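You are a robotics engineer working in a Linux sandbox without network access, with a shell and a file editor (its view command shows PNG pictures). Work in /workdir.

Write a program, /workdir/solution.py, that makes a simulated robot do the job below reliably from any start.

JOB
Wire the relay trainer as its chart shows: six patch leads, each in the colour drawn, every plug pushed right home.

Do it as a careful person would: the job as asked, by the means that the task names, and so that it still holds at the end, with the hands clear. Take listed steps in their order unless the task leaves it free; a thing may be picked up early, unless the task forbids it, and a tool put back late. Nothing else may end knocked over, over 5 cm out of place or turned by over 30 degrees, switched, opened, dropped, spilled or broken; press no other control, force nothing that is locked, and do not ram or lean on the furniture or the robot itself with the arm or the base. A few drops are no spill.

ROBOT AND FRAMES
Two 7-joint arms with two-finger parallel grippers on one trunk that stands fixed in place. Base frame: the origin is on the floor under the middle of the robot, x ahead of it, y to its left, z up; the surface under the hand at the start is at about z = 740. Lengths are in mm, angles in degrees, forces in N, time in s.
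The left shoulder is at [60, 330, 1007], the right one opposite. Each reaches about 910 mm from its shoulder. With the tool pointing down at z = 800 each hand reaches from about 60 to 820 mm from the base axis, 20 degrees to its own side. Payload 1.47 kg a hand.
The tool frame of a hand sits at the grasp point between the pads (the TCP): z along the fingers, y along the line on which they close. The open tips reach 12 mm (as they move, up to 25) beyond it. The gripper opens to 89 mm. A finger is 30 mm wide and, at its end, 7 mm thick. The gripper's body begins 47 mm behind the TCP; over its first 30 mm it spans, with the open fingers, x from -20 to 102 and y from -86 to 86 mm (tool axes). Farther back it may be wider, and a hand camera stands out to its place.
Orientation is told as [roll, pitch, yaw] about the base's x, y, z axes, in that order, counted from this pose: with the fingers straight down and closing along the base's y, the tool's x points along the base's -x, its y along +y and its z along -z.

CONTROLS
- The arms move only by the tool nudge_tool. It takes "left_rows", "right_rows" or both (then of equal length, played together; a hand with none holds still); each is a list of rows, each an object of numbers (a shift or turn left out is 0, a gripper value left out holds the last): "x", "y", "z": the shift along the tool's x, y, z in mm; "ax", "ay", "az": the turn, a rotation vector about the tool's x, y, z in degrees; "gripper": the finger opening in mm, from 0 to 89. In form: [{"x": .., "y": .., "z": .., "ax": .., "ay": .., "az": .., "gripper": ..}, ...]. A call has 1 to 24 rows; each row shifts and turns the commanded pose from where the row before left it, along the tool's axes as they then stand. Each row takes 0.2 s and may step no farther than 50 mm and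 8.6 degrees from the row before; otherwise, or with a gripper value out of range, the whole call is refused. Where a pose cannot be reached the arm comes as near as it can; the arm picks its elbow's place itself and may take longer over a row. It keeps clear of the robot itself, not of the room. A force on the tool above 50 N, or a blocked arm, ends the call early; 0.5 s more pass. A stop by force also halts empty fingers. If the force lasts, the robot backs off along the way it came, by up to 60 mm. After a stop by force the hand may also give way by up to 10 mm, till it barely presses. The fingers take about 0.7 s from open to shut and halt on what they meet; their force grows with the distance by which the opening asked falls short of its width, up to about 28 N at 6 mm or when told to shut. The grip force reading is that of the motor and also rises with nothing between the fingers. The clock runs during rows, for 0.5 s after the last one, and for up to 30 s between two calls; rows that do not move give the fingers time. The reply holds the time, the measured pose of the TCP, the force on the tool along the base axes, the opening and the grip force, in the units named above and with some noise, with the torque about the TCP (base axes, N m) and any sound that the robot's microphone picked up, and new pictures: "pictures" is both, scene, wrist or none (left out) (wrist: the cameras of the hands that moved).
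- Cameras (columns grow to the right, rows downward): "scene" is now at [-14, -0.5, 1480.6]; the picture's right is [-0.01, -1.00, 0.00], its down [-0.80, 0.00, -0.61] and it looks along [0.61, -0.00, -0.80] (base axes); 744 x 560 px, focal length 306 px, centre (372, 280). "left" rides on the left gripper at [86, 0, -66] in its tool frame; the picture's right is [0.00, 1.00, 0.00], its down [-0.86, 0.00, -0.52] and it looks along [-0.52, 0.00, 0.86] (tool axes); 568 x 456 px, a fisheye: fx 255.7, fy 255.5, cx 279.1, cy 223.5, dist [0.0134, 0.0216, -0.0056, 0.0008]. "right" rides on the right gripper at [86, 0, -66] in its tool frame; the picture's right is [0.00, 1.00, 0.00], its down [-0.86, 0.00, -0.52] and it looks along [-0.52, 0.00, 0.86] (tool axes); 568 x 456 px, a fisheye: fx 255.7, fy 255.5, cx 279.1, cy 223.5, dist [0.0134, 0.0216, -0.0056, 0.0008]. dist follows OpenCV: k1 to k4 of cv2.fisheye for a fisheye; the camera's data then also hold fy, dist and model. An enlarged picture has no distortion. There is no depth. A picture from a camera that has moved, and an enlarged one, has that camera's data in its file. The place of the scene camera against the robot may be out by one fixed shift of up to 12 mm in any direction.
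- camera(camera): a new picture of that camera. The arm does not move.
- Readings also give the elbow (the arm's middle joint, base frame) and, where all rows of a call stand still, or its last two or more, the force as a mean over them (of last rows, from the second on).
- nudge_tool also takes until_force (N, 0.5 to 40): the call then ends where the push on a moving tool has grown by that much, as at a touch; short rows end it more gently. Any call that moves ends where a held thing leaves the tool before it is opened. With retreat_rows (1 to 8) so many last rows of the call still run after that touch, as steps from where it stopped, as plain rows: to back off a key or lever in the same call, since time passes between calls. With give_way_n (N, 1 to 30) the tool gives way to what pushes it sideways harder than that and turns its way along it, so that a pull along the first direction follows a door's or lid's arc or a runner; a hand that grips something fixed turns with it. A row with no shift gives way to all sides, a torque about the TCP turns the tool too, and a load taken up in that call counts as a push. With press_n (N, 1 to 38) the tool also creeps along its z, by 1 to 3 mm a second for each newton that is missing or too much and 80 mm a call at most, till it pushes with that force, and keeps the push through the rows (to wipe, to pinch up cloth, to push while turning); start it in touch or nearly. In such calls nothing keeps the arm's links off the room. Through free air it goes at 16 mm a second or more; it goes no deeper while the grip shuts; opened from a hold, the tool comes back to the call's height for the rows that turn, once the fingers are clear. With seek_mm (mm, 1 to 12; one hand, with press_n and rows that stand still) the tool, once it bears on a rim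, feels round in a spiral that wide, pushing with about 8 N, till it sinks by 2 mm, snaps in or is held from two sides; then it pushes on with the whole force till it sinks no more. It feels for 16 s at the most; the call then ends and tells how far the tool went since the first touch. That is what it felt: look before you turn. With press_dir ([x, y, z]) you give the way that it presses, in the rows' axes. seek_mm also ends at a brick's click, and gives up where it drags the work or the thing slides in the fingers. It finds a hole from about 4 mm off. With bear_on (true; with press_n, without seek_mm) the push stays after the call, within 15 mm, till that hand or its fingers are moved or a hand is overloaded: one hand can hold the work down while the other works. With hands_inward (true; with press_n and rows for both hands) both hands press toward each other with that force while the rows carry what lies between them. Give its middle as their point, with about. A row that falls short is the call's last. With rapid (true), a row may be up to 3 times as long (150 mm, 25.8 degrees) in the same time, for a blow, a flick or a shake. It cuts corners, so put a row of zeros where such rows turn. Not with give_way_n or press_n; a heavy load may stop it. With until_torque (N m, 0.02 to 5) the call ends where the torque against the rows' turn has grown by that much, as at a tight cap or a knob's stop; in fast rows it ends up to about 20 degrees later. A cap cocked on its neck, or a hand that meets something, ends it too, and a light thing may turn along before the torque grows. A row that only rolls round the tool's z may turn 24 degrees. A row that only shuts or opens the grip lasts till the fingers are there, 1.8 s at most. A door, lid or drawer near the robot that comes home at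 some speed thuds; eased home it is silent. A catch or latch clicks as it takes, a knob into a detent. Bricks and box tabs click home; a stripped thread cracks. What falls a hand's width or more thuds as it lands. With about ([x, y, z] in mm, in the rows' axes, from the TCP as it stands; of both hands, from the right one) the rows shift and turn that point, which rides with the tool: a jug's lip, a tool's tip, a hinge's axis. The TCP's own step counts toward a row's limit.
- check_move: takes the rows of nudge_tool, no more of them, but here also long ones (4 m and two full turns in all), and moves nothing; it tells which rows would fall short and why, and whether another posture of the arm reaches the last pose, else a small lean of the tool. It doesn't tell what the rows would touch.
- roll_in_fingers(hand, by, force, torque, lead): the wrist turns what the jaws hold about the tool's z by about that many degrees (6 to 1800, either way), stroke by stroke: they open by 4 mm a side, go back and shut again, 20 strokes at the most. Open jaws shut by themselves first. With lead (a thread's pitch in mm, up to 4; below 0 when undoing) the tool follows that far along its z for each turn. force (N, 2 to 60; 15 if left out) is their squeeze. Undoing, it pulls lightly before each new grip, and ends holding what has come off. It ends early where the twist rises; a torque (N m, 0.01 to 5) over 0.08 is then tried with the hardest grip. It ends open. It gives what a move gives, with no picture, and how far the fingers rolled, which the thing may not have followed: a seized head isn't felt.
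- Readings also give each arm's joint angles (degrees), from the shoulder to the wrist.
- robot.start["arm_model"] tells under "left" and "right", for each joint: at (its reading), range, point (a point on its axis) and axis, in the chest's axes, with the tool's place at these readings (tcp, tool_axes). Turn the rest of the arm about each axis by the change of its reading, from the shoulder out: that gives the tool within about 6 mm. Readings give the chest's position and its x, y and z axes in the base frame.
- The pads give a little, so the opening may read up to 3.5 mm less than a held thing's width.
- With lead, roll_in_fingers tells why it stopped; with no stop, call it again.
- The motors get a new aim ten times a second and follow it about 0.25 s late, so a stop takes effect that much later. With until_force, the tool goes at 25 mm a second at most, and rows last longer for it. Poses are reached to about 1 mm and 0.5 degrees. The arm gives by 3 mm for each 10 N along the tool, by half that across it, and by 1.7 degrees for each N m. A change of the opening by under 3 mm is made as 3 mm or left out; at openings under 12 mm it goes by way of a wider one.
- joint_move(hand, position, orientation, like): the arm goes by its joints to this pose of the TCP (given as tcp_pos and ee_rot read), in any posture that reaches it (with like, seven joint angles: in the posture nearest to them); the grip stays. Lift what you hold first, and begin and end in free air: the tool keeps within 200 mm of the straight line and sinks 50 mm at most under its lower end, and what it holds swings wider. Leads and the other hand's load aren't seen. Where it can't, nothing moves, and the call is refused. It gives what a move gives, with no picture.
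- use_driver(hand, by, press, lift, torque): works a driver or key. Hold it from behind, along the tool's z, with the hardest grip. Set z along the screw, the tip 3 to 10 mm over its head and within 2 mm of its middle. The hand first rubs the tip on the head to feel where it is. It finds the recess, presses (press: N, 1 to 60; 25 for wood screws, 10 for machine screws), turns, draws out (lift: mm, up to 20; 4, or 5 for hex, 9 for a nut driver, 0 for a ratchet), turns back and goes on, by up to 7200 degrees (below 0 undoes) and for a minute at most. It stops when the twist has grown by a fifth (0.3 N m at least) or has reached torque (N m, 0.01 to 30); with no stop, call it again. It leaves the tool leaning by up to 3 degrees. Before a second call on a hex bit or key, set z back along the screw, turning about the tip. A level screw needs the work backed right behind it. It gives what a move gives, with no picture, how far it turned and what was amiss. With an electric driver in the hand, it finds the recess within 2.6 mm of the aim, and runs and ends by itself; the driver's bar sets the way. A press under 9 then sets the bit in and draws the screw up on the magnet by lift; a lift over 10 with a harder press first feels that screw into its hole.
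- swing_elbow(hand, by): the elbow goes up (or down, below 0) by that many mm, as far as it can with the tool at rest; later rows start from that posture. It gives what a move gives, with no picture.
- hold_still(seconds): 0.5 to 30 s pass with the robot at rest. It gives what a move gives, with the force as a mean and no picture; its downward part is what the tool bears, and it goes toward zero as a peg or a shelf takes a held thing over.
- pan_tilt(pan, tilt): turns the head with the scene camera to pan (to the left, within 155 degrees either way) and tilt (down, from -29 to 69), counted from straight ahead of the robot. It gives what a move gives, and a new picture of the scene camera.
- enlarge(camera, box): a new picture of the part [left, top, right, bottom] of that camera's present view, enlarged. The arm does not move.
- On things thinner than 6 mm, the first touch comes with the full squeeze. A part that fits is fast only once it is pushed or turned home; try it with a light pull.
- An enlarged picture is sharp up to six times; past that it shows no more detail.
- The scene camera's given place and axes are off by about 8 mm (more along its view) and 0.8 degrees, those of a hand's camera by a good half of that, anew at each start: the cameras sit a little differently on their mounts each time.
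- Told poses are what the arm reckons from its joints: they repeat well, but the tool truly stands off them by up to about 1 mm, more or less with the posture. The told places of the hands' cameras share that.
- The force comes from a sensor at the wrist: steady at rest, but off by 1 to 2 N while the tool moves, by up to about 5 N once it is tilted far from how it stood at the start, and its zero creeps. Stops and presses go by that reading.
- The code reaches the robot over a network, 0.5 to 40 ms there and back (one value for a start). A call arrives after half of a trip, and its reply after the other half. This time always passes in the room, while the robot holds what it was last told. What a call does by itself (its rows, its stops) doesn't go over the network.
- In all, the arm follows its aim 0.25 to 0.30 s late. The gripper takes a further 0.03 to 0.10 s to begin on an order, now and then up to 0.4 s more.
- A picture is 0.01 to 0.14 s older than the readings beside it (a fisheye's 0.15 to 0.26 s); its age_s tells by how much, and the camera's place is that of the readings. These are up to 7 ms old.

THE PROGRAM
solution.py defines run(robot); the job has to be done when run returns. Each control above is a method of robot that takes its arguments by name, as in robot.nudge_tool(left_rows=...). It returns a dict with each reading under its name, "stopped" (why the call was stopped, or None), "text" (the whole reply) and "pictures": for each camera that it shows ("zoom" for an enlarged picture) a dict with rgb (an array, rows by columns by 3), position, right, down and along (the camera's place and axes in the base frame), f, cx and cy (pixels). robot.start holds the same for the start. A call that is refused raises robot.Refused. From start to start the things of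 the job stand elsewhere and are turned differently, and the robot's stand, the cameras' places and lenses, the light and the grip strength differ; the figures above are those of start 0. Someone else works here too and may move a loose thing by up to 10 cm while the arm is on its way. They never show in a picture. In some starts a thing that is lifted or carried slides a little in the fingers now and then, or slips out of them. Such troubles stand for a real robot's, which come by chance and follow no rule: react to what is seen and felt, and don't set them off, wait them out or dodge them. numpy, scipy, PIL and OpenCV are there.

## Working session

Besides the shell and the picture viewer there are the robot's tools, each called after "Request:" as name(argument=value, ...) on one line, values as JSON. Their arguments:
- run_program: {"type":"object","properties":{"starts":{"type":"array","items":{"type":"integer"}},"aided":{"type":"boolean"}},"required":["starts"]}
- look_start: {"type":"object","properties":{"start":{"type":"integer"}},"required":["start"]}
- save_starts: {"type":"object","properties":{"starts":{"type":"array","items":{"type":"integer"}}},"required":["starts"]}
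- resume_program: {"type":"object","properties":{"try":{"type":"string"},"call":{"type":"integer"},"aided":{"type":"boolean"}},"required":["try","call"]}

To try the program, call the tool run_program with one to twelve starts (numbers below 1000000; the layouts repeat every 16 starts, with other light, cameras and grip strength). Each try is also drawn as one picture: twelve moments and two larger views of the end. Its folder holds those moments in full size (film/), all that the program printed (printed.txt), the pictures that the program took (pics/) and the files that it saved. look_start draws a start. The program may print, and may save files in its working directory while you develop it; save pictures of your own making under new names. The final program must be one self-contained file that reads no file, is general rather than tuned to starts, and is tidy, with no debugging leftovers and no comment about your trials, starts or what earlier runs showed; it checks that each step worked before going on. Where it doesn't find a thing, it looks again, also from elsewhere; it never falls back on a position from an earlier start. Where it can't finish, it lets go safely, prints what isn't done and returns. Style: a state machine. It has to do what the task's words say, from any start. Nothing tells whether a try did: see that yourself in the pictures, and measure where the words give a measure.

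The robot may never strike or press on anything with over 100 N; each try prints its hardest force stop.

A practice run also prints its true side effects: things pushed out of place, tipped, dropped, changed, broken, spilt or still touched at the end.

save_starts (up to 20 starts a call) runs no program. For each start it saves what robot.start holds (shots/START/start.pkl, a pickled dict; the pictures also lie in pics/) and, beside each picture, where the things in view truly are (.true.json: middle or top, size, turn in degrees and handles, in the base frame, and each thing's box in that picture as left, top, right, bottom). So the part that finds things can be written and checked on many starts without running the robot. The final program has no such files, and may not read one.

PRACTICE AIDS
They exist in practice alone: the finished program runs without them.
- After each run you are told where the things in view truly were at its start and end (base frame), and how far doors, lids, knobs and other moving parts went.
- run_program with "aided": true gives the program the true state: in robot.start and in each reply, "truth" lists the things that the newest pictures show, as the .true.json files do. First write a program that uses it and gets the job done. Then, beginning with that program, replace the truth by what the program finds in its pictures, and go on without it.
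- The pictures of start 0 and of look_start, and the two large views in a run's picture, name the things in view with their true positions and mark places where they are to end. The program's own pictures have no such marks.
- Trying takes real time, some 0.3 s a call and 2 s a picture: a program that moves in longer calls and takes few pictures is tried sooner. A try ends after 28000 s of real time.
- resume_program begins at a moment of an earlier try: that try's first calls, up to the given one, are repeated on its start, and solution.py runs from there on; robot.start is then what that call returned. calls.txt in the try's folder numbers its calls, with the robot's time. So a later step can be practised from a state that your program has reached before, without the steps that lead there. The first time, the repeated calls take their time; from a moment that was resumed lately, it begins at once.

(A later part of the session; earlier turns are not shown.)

View /workdir/v/g0.png

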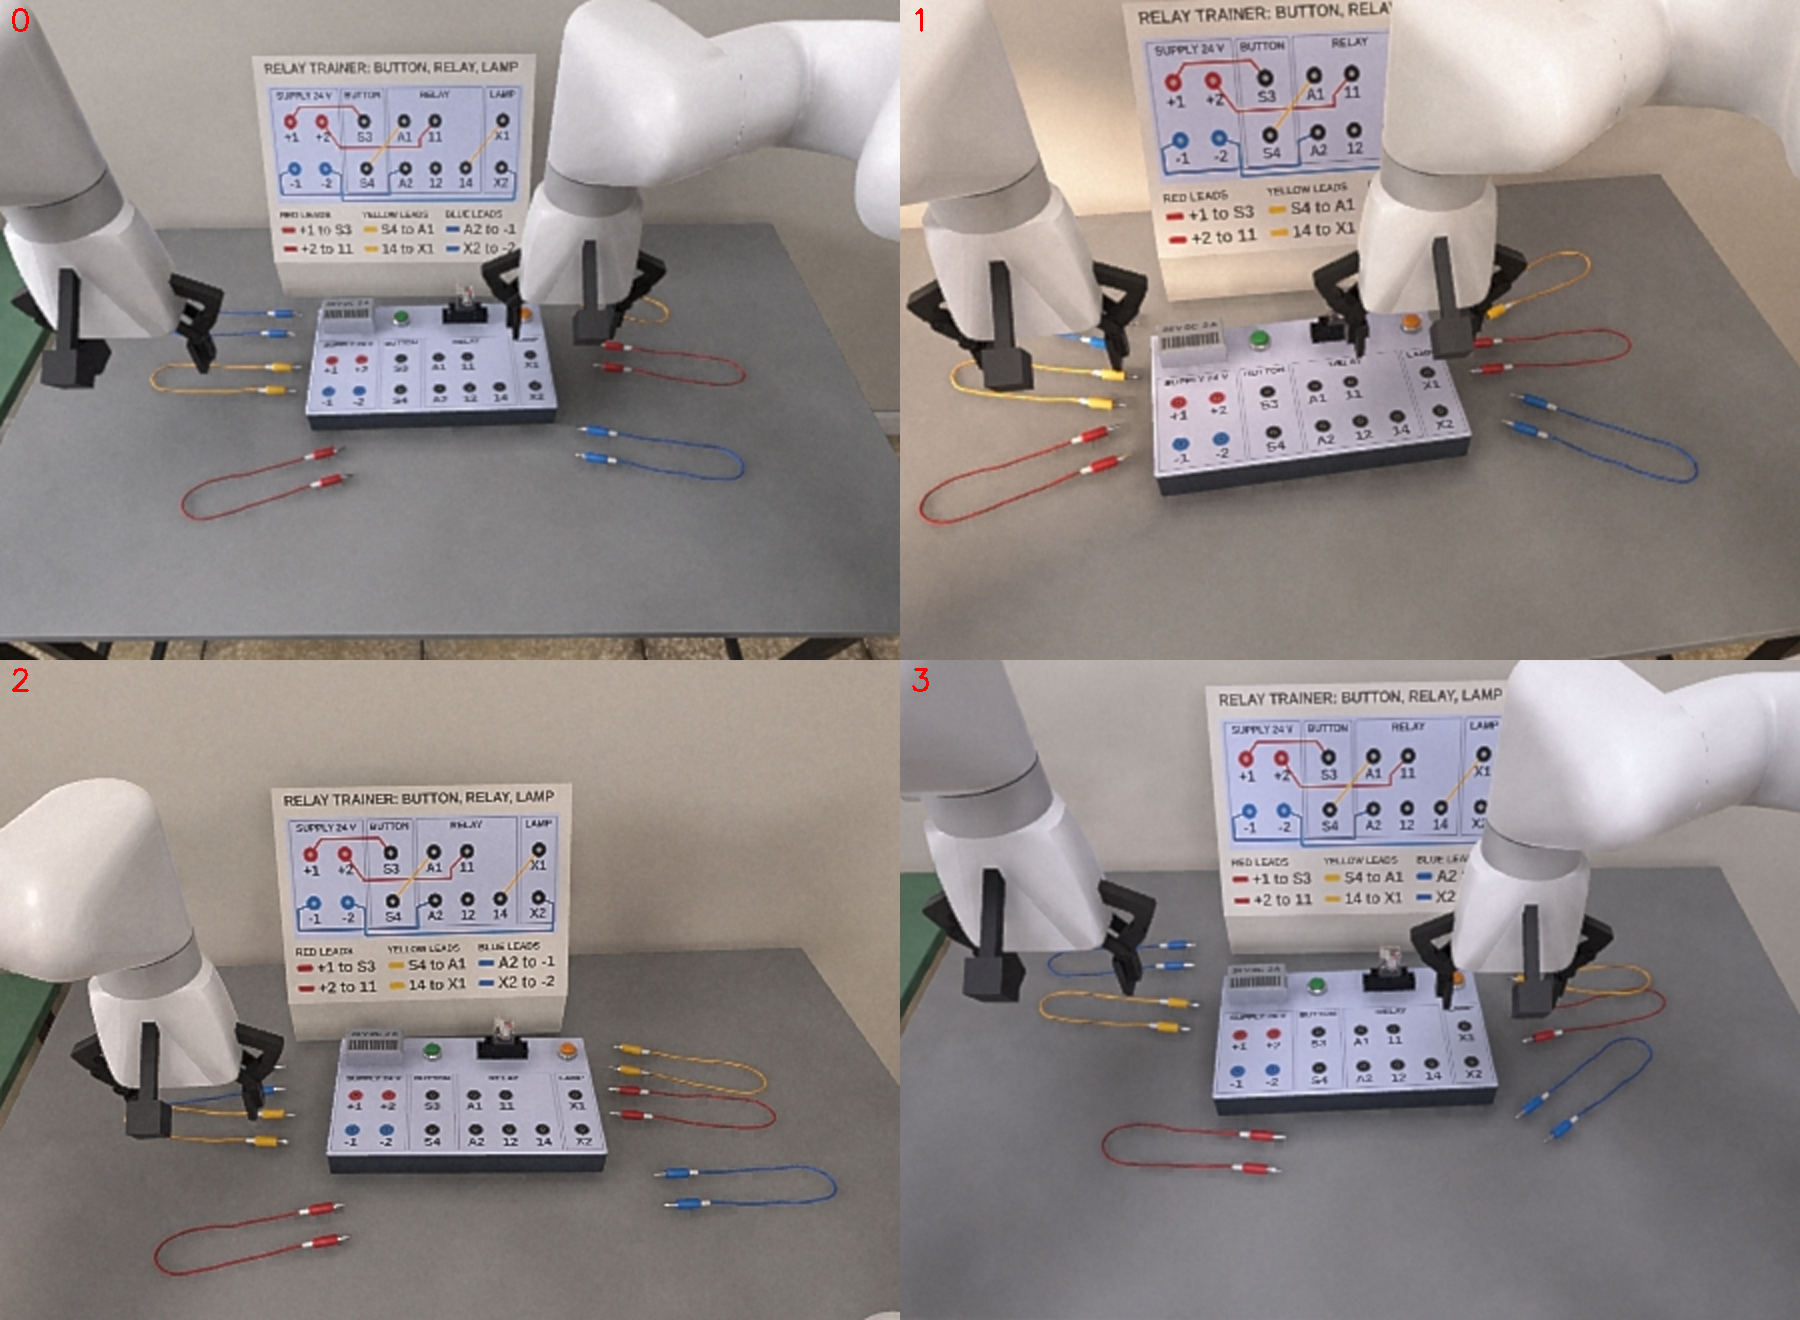

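View /workdir/v/g1.png

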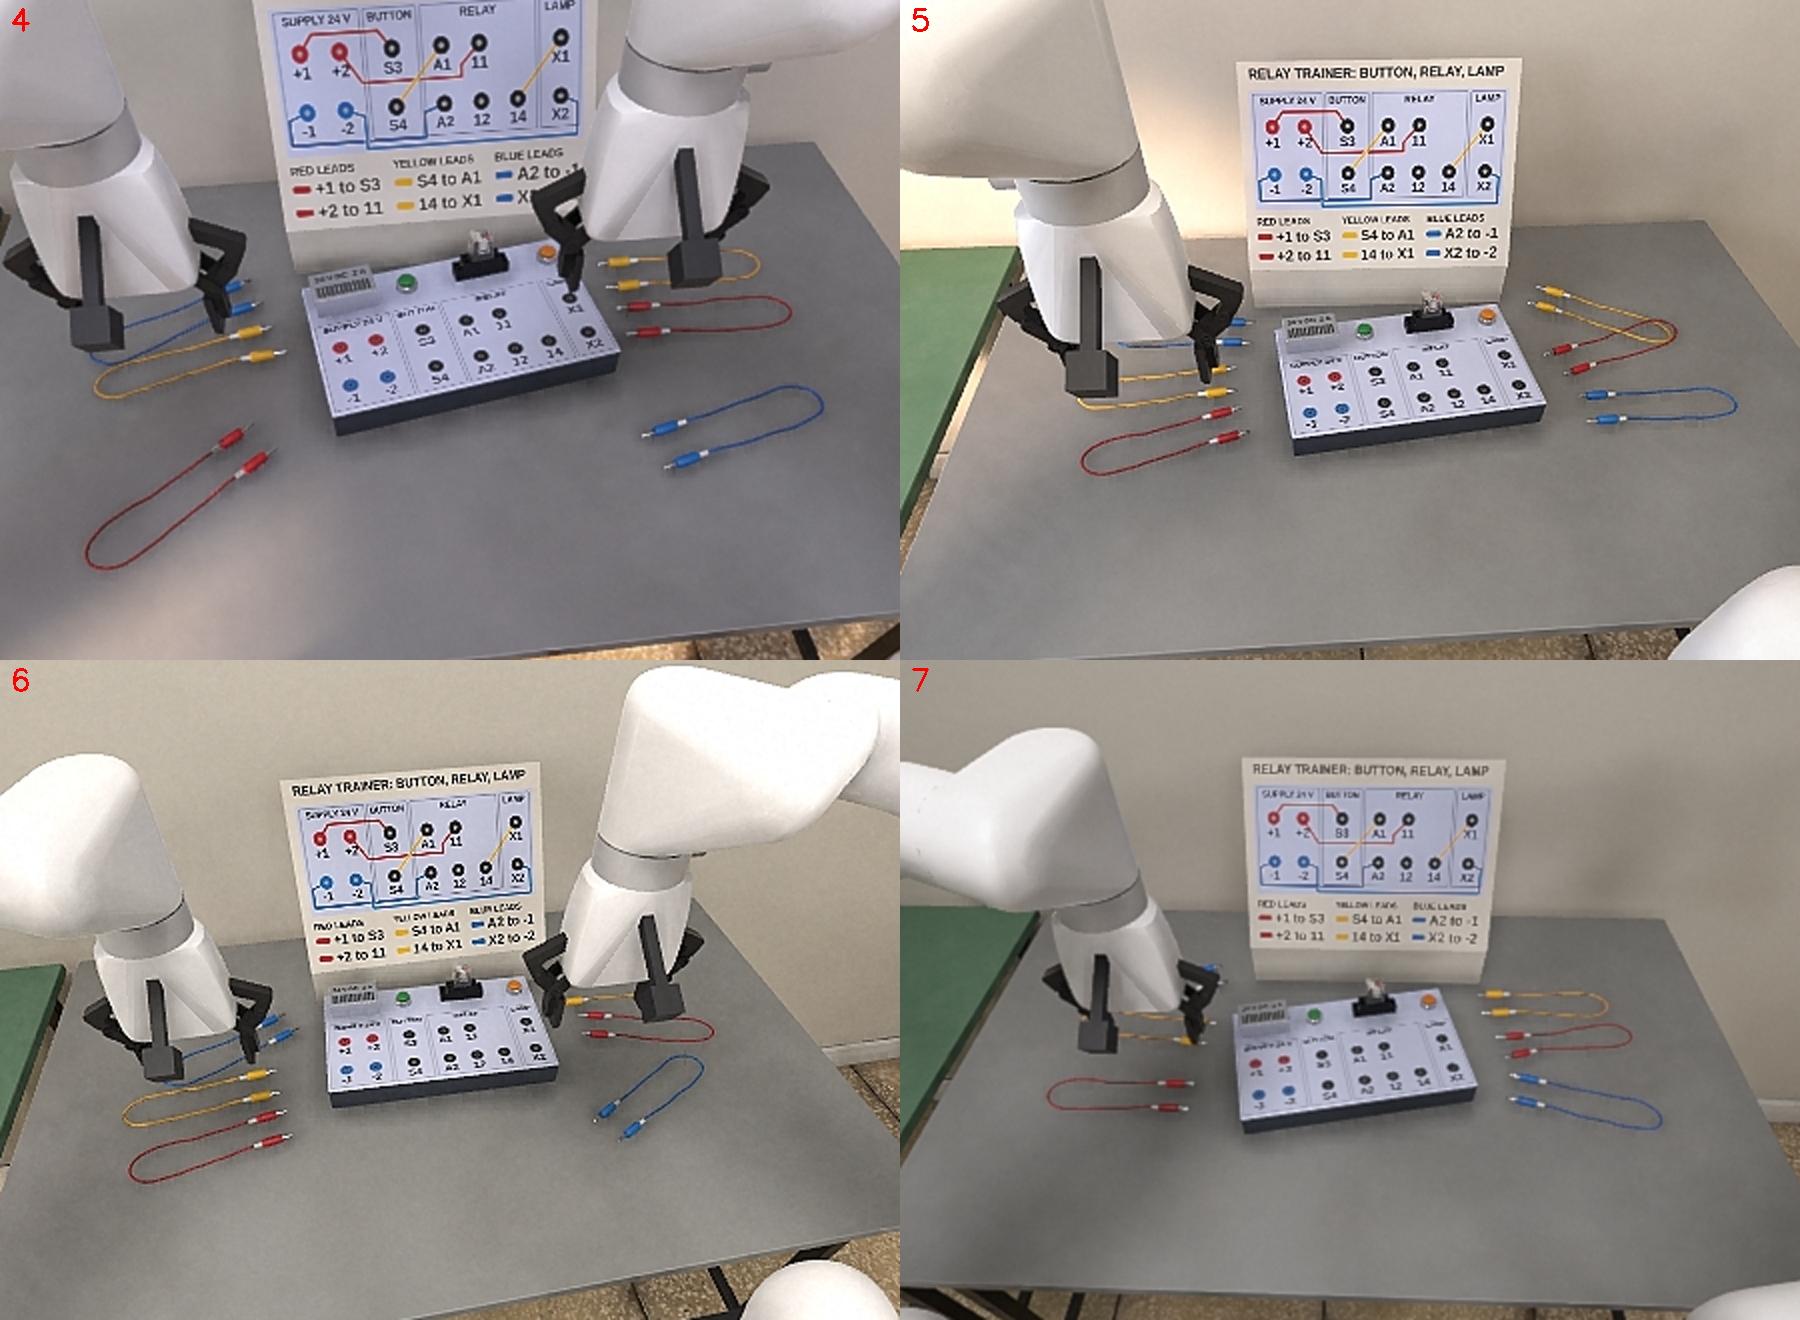

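View /workdir/v/g2.png

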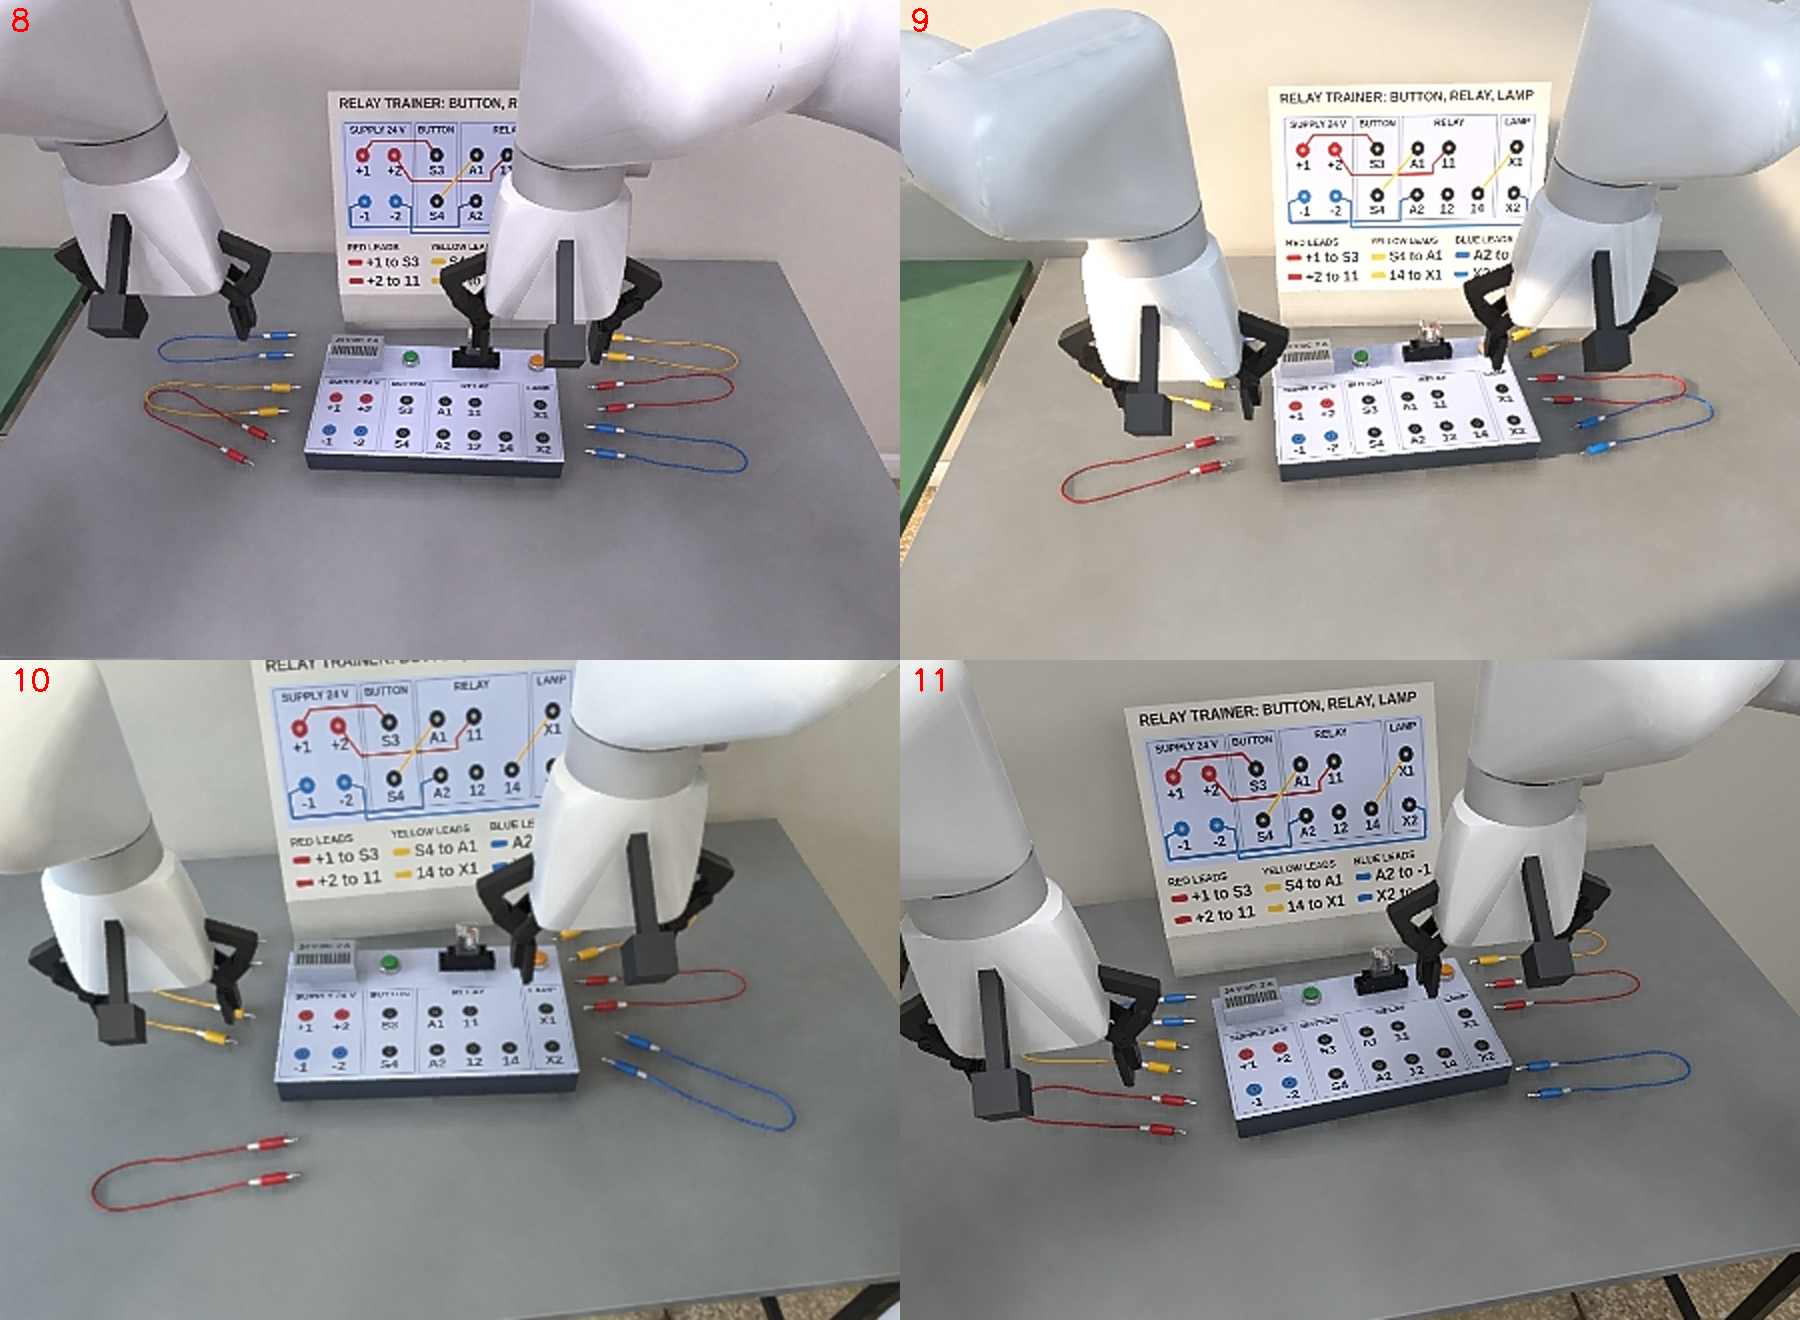

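View /workdir/v/g3.png

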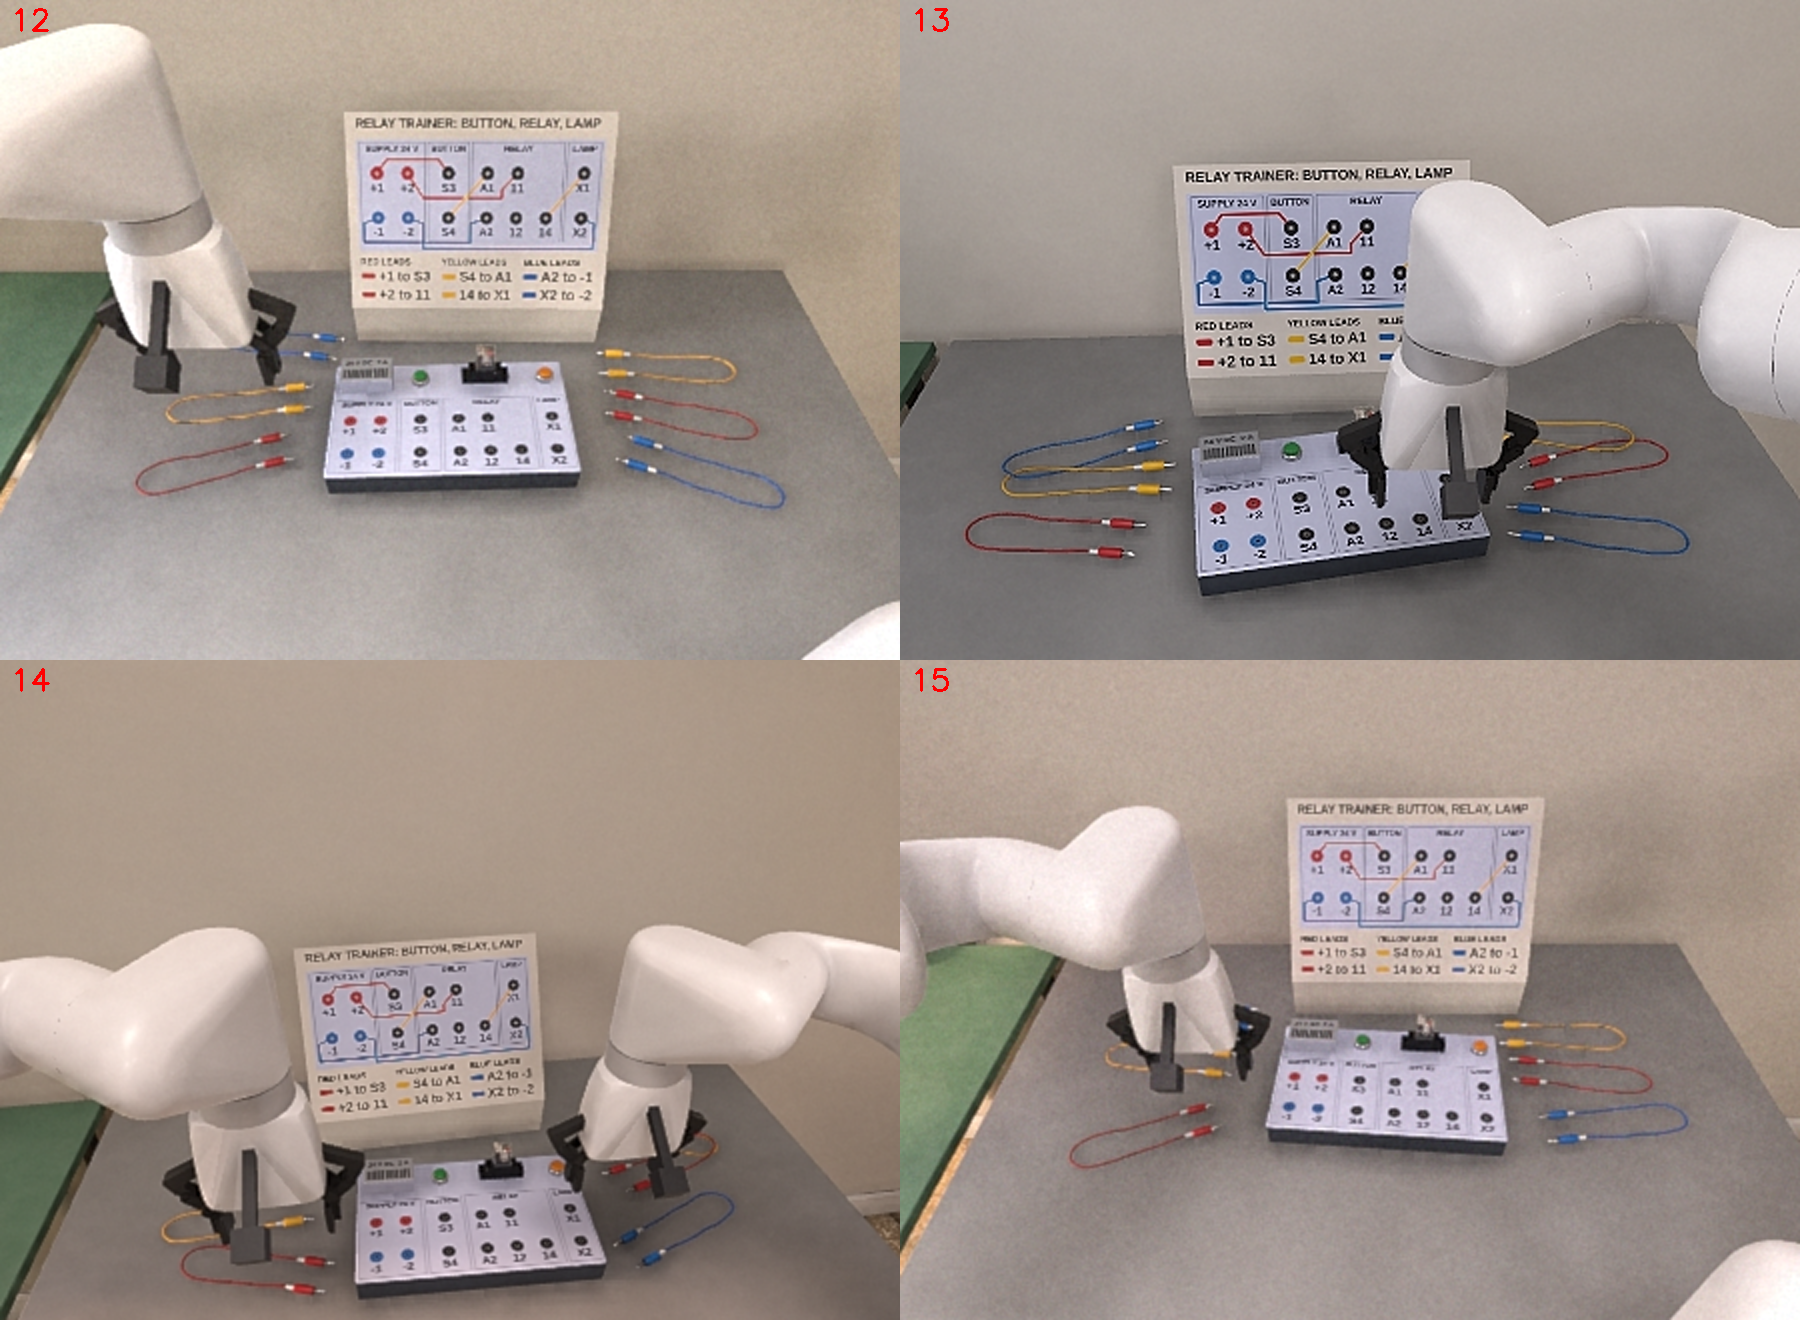

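```bash
cd /workdir; mkdir -p dev; cat > dev/base.py <<'EOF'
import numpy as np, cv2, time, pickle
from scipy.spatial.transform import Rotation as Rot
R0=np.diag([-1.,1,-1])
def rpy2R(r): return Rot.from_euler('xyz',r,degrees=True).as_matrix()@R0
def R2rpy(R): return Rot.from_matrix(R@R0).as_euler('xyz',degrees=True)
def rv(v): return Rot.from_rotvec(np.radians(v)).as_matrix()
class Bot:
    def __init__(s,robot):
        s.r=robot; s.last=robot.start; s.n=0
    def pose(s,h): return np.array(s.last[h+'_tcp_pos'],float), rpy2R(s.last[h+'_ee_rot'])
    def call(s,name,**k):
        t=time.time()
        s.last=getattr(s.r,name)(**k); s.n+=1
        s.dt=time.time()-t
        return s.last
    def rows(s,h,p1,R1,step=40,ang=8,grip=None,start=None):
        p0,Ra=start or s.pose(h)
        w=Rot.from_matrix(Ra.T@R1).as_rotvec(degrees=True)
        n=max(1,int(np.ceil(max(np.linalg.norm(p1-p0)/step,np.linalg.norm(w)/ang))))
        rows=[];R=Ra
        for i in range(n):
            d=R.T@(p1-p0)/n
            row=dict(x=d[0],y=d[1],z=d[2],ax=w[0]/n,ay=w[1]/n,az=w[2]/n)
            row={k:float(v) for k,v in row.items()}
            if grip is not None: row['gripper']=grip
            rows.append(row); R=R@rv(w/n)
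        return rows
    def move(s,h,p1,R1=None,step=40,ang=8,grip=None,**k):
        p1=np.array(p1,float)
        if R1 is None: R1=s.pose(h)[1]
        rows=s.rows(h,p1,R1,step,ang,grip)
        while rows:
            s.call('nudge_tool',**{h+'_rows':rows[:24]},**k); rows=rows[24:]
            if s.last['stopped']: break
        p,R=s.pose(h)
        print(h,'move',p1.round(1),'err',(p-p1).round(1),Rot.from_matrix(R@R1.T).as_rotvec(degrees=True).round(1),'F',s.last[h+'_force'],'w',s.last[h+'_gripper_width'],s.last['stopped'],'t',s.last['time_s'],'rt %.1f'%s.dt,'q',s.last[h+'_joint angles'])
    def grip(s,h,w,n=1):
        s.call('nudge_tool',**{h+'_rows':[{'gripper':w}]+[{}]*(n-1)})
        print(h,'grip',w,s.last[h+'_gripper_width'],s.last[h+'_grip_force'],s.last[h+'_force'])
    def pic(s,c,name=None,box=None):
        if box is None: r=s.r.camera(camera=c); p=r['pictures'][c]
        else: r=s.r.enlarge(camera=c,box=box); p=r['pictures']['zoom']
        if name: pickle.dump((p,{k:v for k,v in s.last.items() if k!='pictures'}),open(name+'.pkl','wb'))
        return p
EOF
cat > dev/e1.py <<'EOF'
def run(robot):
    b=Bot(robot)
    print(robot.start.get('truth'))
    b.move('left',[480,170,800],rpy2R([0,0,0]))
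    print(b.last['text'])
    b.pic('left','l1')
    b.pic('left','l1z',[200,150,360,280])
    b.move('right',[640,0,900],rpy2R([0,0,0]))
    b.pic('right','r1')
    b.move('right',[600,-40,900],rpy2R([0,30,0]))
    b.pic('right','r2')
    b.pic('right','r2z',[140,100,420,320])
    b.move('right',[480,-200,800],rpy2R([0,0,0]))
    b.move('right',[480,-150,800],rpy2R([0,0,90]),grip=13)
    b.move('left',[480,170,800],rpy2R([0,0,0]),grip=13)
    b.pic('left','l2')
    b.pic('right','r3')
    b.pic('scene','s1')
    t=time.time()
    r=robot.check_move(left_rows=[{'x':-400}])
    print(r['text'], r.keys())
    print(b.last.get('truth'))
EOF
cat dev/base.py dev/e1.py > solution.py
```

```text
(no output)
```

Request:
run_program(starts=[0], aided=true)

```text
start 0: the program ran to its end; ended at 15 s after 15 calls; force stops 0; side effects: none; picture: runs/002_start0/film.png
truly, at the start (base frame, mm): red patch lead middle [422.0, 284.0, 743.0]; red plug middle [436.0, 162.0, 746.0], turned 57.0 degrees; red plug middle [482.0, 176.0, 746.0], turned 52.0 degrees; red patch lead middle [643.0, -383.0, 743.0]; red plug middle [640.0, -260.0, 746.0], turned 134.0 degrees; red plug middle [688.0, -268.0, 746.0], turned 12.0 degrees; yellow patch lead middle [629.0, 383.0, 743.0]; yellow plug middle [599.0, 263.0, 746.0], turned 140.0 degrees; yellow plug middle [647.0, 261.0, 746.0], turned 96.0 degrees; yellow patch lead middle [791.0, -301.0, 743.0]; yellow plug middle [811.0, -180.0, 746.0], turned 144.0 degrees; yellow plug middle [856.0, -197.0, 746.0], turned 7.0 degrees; blue patch lead middle [754.0, 401.0, 743.0]; blue plug middle [722.0, 282.0, 746.0], turned 25.0 degrees; blue plug middle [770.0, 279.0, 746.0], turned 111.0 degrees; blue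 patch lead middle [471.0, -330.0, 743.0]
truly, at the end (base frame, mm): red patch lead middle [422.0, 284.0, 743.0]; red plug middle [436.0, 162.0, 746.0], turned 57.0 degrees; red plug middle [482.0, 176.0, 746.0], turned 52.0 degrees; red patch lead middle [643.0, -383.0, 743.0]; red plug middle [640.0, -260.0, 746.0], turned 134.0 degrees; red plug middle [688.0, -268.0, 746.0], turned 12.0 degrees; yellow patch lead middle [629.0, 383.0, 743.0]; yellow plug middle [599.0, 263.0, 746.0], turned 140.0 degrees; yellow patch lead middle [791.0, -301.0, 743.0]; yellow plug middle [811.0, -180.0, 746.0], turned 144.0 degrees; yellow plug middle [856.0, -197.0, 746.0], turned 7.0 degrees; blue patch lead middle [754.0, 401.0, 743.0]; blue patch lead middle [471.0, -330.0, 743.0]; blue plug middle [470.0, -207.0, 746.0], turned 138.0 degrees; blue plug middle [517.0, -216.0, 746.0], turned 14.0 degrees; relay trainer middle [636.0, 26.0, 795.0], turned -88.0 degrees
tch lead', 'centre': [422.0, 284.0, 743.0], 'corners': [[473.0, 202.0, 746.0], [416.0, 361.0, 742.0], [382.0, 347.0, 742.0], [427.0, 188.0, 746.0]], 'top_z': 747.0}, {'name': 'red plug', 'centre': [436.0, 162.0, 746.0], 'size': [13.0, 13.0, 59.0], 'yaw': 57.0, 'tilt': 90, 'foot_top_z': [740.0, 753.0]}, {'name': 'red plug', 'centre': [482.0, 176.0, 746.0], 'size': [13.0, 13.0, 59.0], 'yaw': 52.0, 'tilt': 90, 'foot_top_z': [740.0, 753.0]}, {'name': 'red patch lead', 'centre': [643.0, -383.0, 743.0], 'corners': [[683.0, -295.0, 746.0], [636.0, -287.0, 746.0], [615.0, -458.0, 742.0], [643.0, -463.0, 742.0]], 'top_z': 747.0}, {'name': 'red plug', 'centre': [640.0, -260.0, 746.0], 'size': [13.0, 13.0, 59.0], 'yaw': 134.0, 'tilt': 90, 'foot_top_z': [740.0, 753.0]}, {'name': 'red plug', 'centre': [688.0, -268.0, 746.0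], 'size': [13.0, 13.0, 59.0], 'yaw': 12.0, 'tilt': 90, 'foot_top_z': [740.0, 753.0]}, {'name': 'yellow patch lead', 'centre': [629.0, 383.0, 743.0], 'corners': [[648.0, 462.0, 742.0], [614.0, 460.0, 742.0], [600.0, 291.0, 746.0], [648.0, 289.0, 746.0]], 'top_z': 747.0}, {'name': 'yellow plug', 'centre': [599.0, 263.0, 746.0], 'size': [13.0, 13.0, 59.0], 'yaw': 140.0, 'tilt': 90, 'foot_top_z': [740.0, 753.0]}, {'name': 'yellow plug', 'centre': [647.0, 261.0, 746.0], 'size': [13.0, 13.0, 59.0], 'yaw': 96.0, 'tilt': 90, 'foot_top_z': [740.0, 753.0]}, {'name': 'yellow patch lead', 'centre': [791.0, -301.0, 743.0], 'corners': [[846.0, -222.0, 746.0], [801.0, -206.0, 746.0], [750.0, -365.0, 742.0], [783.0, -375.0, 742.0]], 'top_z': 747.0}, {'name': 'yellow plug', 'centre': [811.0, -180.0, 746.0], 'size': [13.0, 13.0, 59.0], 'yaw': 144.0, 'tilt': 90, 'foot_top_z': [740.0, 753.0]}, {'name': 'yellow plug', 'centre': [856.0, -197.0, 746.0], 'size': [13.0, 13.0, 59.0], 'yaw': 7.0, 'tilt': 90, 'foot_top_z': [740.0, 753.0]}, {'name': 'blue patch lead', 'centre': [754.0, 401.0, 743.0], 'corners': [[774.0, 475.0, 742.0], [736.0, 470.0, 742.0], [724.0, 309.0, 746.0], [772.0, 306.0, 746.0]], 'top_z': 747.0}, {'name': 'blue plug', 'centre': [722.0, 282.0, 746.0], 'size': [13.0, 13.0, 59.0], 'yaw': 25.0, 'tilt': 90, 'foot_top_z': [740.0, 753.0]}, {'name': 'blue plug', 'centre': [770.0, 279.0, 746.0], 'size': [13.0, 13.0, 59.0], 'yaw': 111.0, 'tilt': 90, 'foot_top_z': [740.0, 753.0]}, {'name': 'blue patch lead', 'centre': [471.0, -330.0, 743.0], 'corners': [[512.0, -243.0, 746.0], [465.0, -234.0, 746.0], [441.0, -406.0, 742.0], [474.0, -408.0, 742.0]], 'top_z': 747.0}]
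```

```bash
cd /workdir; ls -R runs/002_start0 | head -60; cut -c1-400 runs/002_start0/printed.txt; cat runs/002_start0/calls.txt | cut -c1-200; grep -o "{'name': 'relay trainer[^}]*}" runs/002_start0/printed.txt
```

```text
runs/002_start0:
calls.txt
film
film.png
l1.pkl
l1z.pkl
l2.pkl
pics
printed.txt
r1.pkl
r2.pkl
r2z.pkl
r3.pkl
s1.pkl
solution.py

runs/002_start0/film:
00_0s.png
01_0s.png
02_7s.png
03_7s.png
04_7s.png
05_14s.png
06_14s.png
07_15s.png
08_15s.png
09_15s.png
10_15s.png
11_15s.png

runs/002_start0/pics:
000_left.json
000_left.png
000_right.json
000_right.png
000_scene.json
000_scene.png
002_left.json
002_left.png
003_zoom.json
003_zoom.png
005_right.json
005_right.png
008_right.json
008_right.png
009_zoom.json
009_zoom.png
014_left.json
014_left.png
015_right.json
015_right.png
016_scene.json
016_scene.png
[{'name': 'red patch lead', 'centre': [422.0, 284.0, 743.0], 'corners': [[473.0, 202.0, 746.0], [416.0, 361.0, 742.0], [382.0, 347.0, 742.0], [427.0, 188.0, 746.0]], 'top_z': 747.0}, {'name': 'red plug', 'centre': [436.0, 162.0, 746.0], 'size': [13.0, 13.0, 59.0], 'yaw': 57.0, 'tilt': 90, 'foot_top_z': [740.0, 753.0]}, {'name': 'red plug', 'centre': [482.0, 176.0, 746.0], 'size': [13.0, 13.0, 59.0
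left move [480. 170. 800.] err [0.  0.4 0. ] [ 0.1  0.4 -0. ] F [0.3, 0.1, 0.1] w 88.9 None t 2.2 rt 1.2 q [68.8, 18.4, -47.8, 131.7, 22.3, 38.2, -175.5]
time_s: 2.2
left_tcp_pos: [480.0, 170.4, 800.0]
left_ee_rot: [0.1, 0.4, 0.0]
left_force: [0.3, 0.1, 0.1]
left_torque: [-0.02, 0.05, 0.01]
left_gripper_width: 88.9
left_grip_force: 0.1
left_joint angles: [68.8, 18.4, -47.8, 131.7, 22.3, 38.2, -175.5]
left_elbow: [142.0, 226.0, 1274.0]
right_tcp_pos: [447.0, -117.3, 1031.8]
right_ee_rot: [0.0, 0.0, 0.1]
right_force: [0.0, 0.0, -0.3]
right_torque: [0.0, 0.0, 0.0]
right_gripper_width: 88.9
right_grip_force: 0.1
right_joint angles: [41.1, -7.4, -11.6, 114.2, -1.5, 73.0, -150.0]
right_elbow: [77.0, -328.9, 1303.9]
left joints allow a turn about the tool's z of: [0.0, -360.0]
chest position: [0.0, -0.1, 1006.8]
chest axes: [[1.0, 0.0, 0.0], [0.0, 1.0, 0.0], [0.0, 0.0, 1.0]]
head pan, tilt: [-0.3, 52.7]
right move [640.   0. 900.] err [0.3 0.4 1.4] [0.  0.  0.1] F [-0.3, 0.2, -0.1] w 88.9 None t 5.0 rt 1.4 q [34.6, 44.5, -8.4, 63.8, 6.2, 72.2, -153.4]
right move [600. -40. 900.] err [13.9 14.3 -1.6] [  0.2 -10.7   0. ] F [-0.5, 0.2, 0.3] w 88.9 None t 6.9 rt 1.2 q [25.8, 68.4, -3.3, 19.9, 11.6, 109.1, -153.8]
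right move [ 480. -200.  800.] err [ 0.7 -0.2  1.2] [0.1 0.1 0.1] F [0.1, -0.1, 0.0] w 88.9 None t 10.1 rt 1.8 q [30.7, 10.9, -13.5, 134.6, 4.6, 34.9, -166.4]
right move [ 480. -150.  800.] err [ -0.8 -12.2   0.1] [ -0.4  -0.2 -22.7] F [-0.1, 0.0, 0.1] w 12.5 None t 13.5 rt 2.1 q [-53.4, 89.0, 95.7, 125.3, -86.2, 94.4, -175.3]
left move [480. 170. 800.] err [ 0.1 -0.1 -0.2] [-0.1 -0.1 -0.1] F [-0.1, -0.1, 0.1] w 12.9 None t 14.8 rt 0.8 q [67.1, 17.6, -45.9, 132.2, 21.0, 37.1, -174.6]
left hand would fall short: row 1 (row 1: the arm is stretched; short by 114.0 mm and 0.0 degrees; no clear posture reaches the last pose from here) dict_keys(['stopped', 'text', 'left hand would fall short', 'truth', 'pictures'])
[{'name': 'red patch lead', 'centre': [422.0, 284.0, 743.0], 'corners': [[473.0, 202.0, 746.0], [416.0, 361.0, 742.0], [382.0, 347.0, 742.0], [427.0, 188.0, 746.0]], 'top_z': 747.0}, {'name': 'red plug', 'centre': [436.0, 162.0, 746.0], 'size': [13.0, 13.0, 59.0], 'yaw': 57.0, 'tilt': 90, 'foot_top_z': [740.0, 753.0]}, {'name': 'red plug', 'centre': [482.0, 176.0, 746.0], 'size': [13.0, 13.0, 59.0
1 2.2 s nudge_tool
2 2.2 s camera
3 2.2 s enlarge
4 5.0 s nudge_tool
5 5.0 s camera
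6 6.9 s nudge_tool
7 6.9 s camera
8 7.0 s enlarge
9 10.1 s nudge_tool
10 13.5 s nudge_tool
11 14.8 s nudge_tool
12 14.8 s camera
13 14.8 s camera
14 14.9 s camera
15 14.9 s check_move
```

View /workdir/runs/002_start0/film.png

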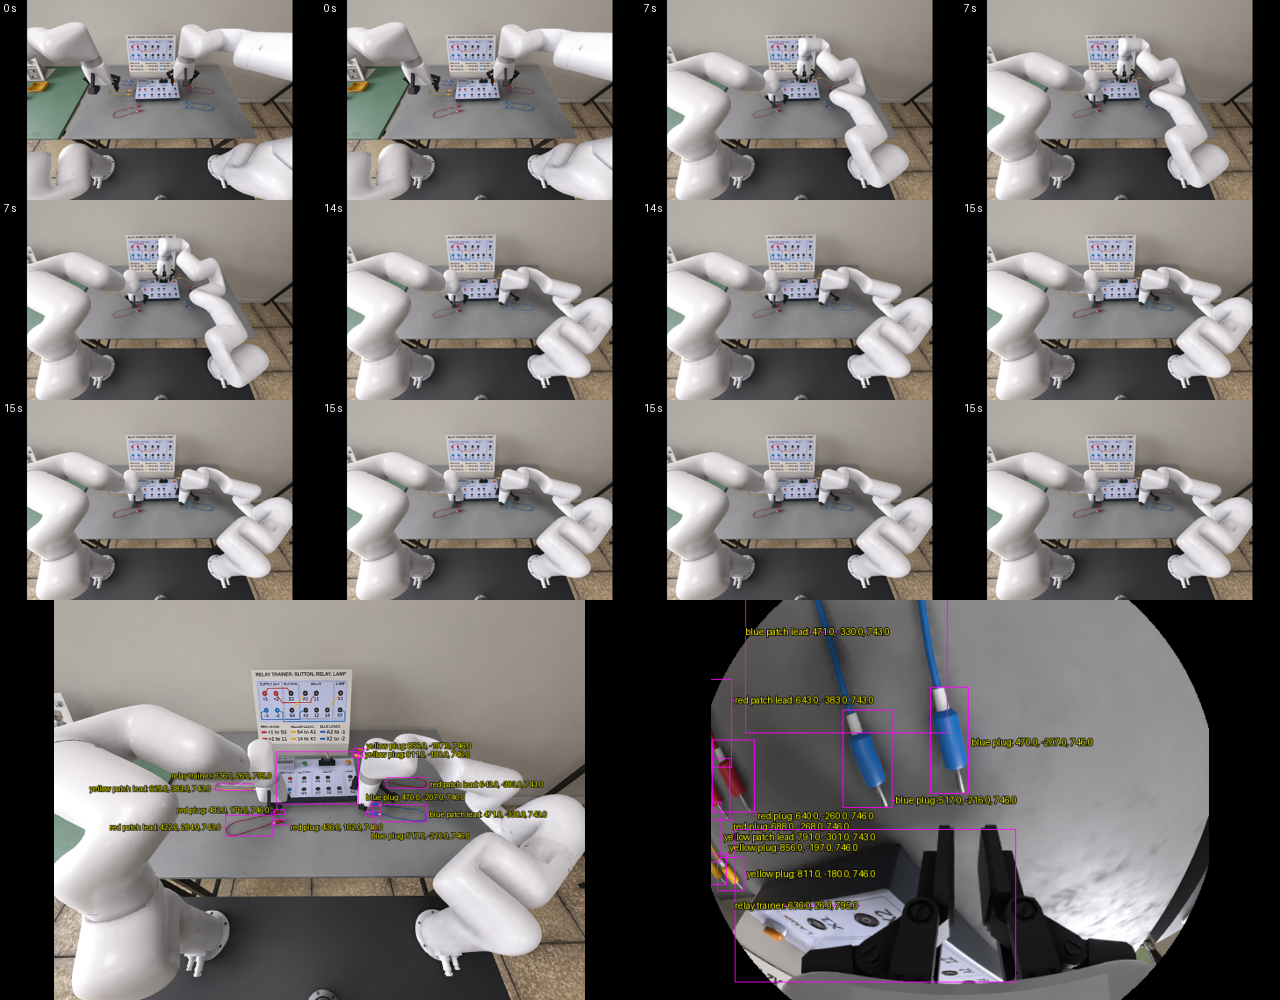

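```bash
cd /workdir; cat > dev/mont.py <<'EOF'
import sys,cv2,numpy as np
def mont(files,out,cols=3,w=568,h=456):
    ims=[]
    for f in files:
        im=cv2.imread(f) if isinstance(f,str) else f
        s=min(w/im.shape[1],h/im.shape[0])
        im=cv2.resize(im,None,fx=s,fy=s,interpolation=cv2.INTER_AREA if s<1 else cv2.INTER_CUBIC)
        c=np.zeros((h,w,3),np.uint8); c[:im.shape[0],:im.shape[1]]=im[:h,:w]
        if isinstance(f,str): cv2.putText(c,f.split('/')[-1][:-4],(5,16),0,.5,(0,255,0),1)
        ims.append(c)
    while len(ims)%cols: ims.append(np.zeros((h,w,3),np.uint8))
    cv2.imwrite(out,np.vstack([np.hstack(ims[i:i+cols]) for i in range(0,len(ims),cols)]))
if __name__=='__main__':
    mont(sys.argv[3:],'/workdir/v/m.png',int(sys.argv[1]),int(sys.argv[2]),int(int(sys.argv[2])*.803))
EOF
cd runs/002_start0/pics; python3 /workdir/dev/mont.py 3 568 002_left.png 003_zoom.png 005_right.png 008_right.png 009_zoom.png 014_left.png; cat 003_zoom.json; file 003_zoom.png 009_zoom.png; python3 -c "
import pickle
p,l=pickle.load(open('../r2.pkl','rb'))
print([t for t in l['truth'] if 'plug' not in t['name'] and 'lead' not in t['name']]); print(l.keys())
p,l=pickle.load(open('../r2z.pkl','rb')); print(p['rgb'].shape)"
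```

```text
{"position": [393.0, 170.9, 867.1], "right": [0.0001, 1.0, 0.0004], "down": [0.8593, -0.0004, 0.5114], "along": [0.5114, 0.0002, -0.8593], "f": 855.4, "cx": 280.4, "cy": 315.2, "age_s": 0.22}[]
dict_keys(['stopped', 'text', 'time_s', 'left_tcp_pos', 'left_ee_rot', 'left_force', 'left_torque', 'left_gripper_width', 'left_grip_force', 'left_joint angles', 'left_elbow', 'right_tcp_pos', 'right_ee_rot', 'right_force', 'right_torque', 'right_gripper_width', 'right_grip_force', 'right_joint angles', 'right_elbow', 'right hand out of reach, approached as far as the arm can', "right joints allow a turn about the tool's z of", 'chest position', 'chest axes', 'head pan, tilt', 'truth'])
(568, 568, 3)bash: file: command not found
```

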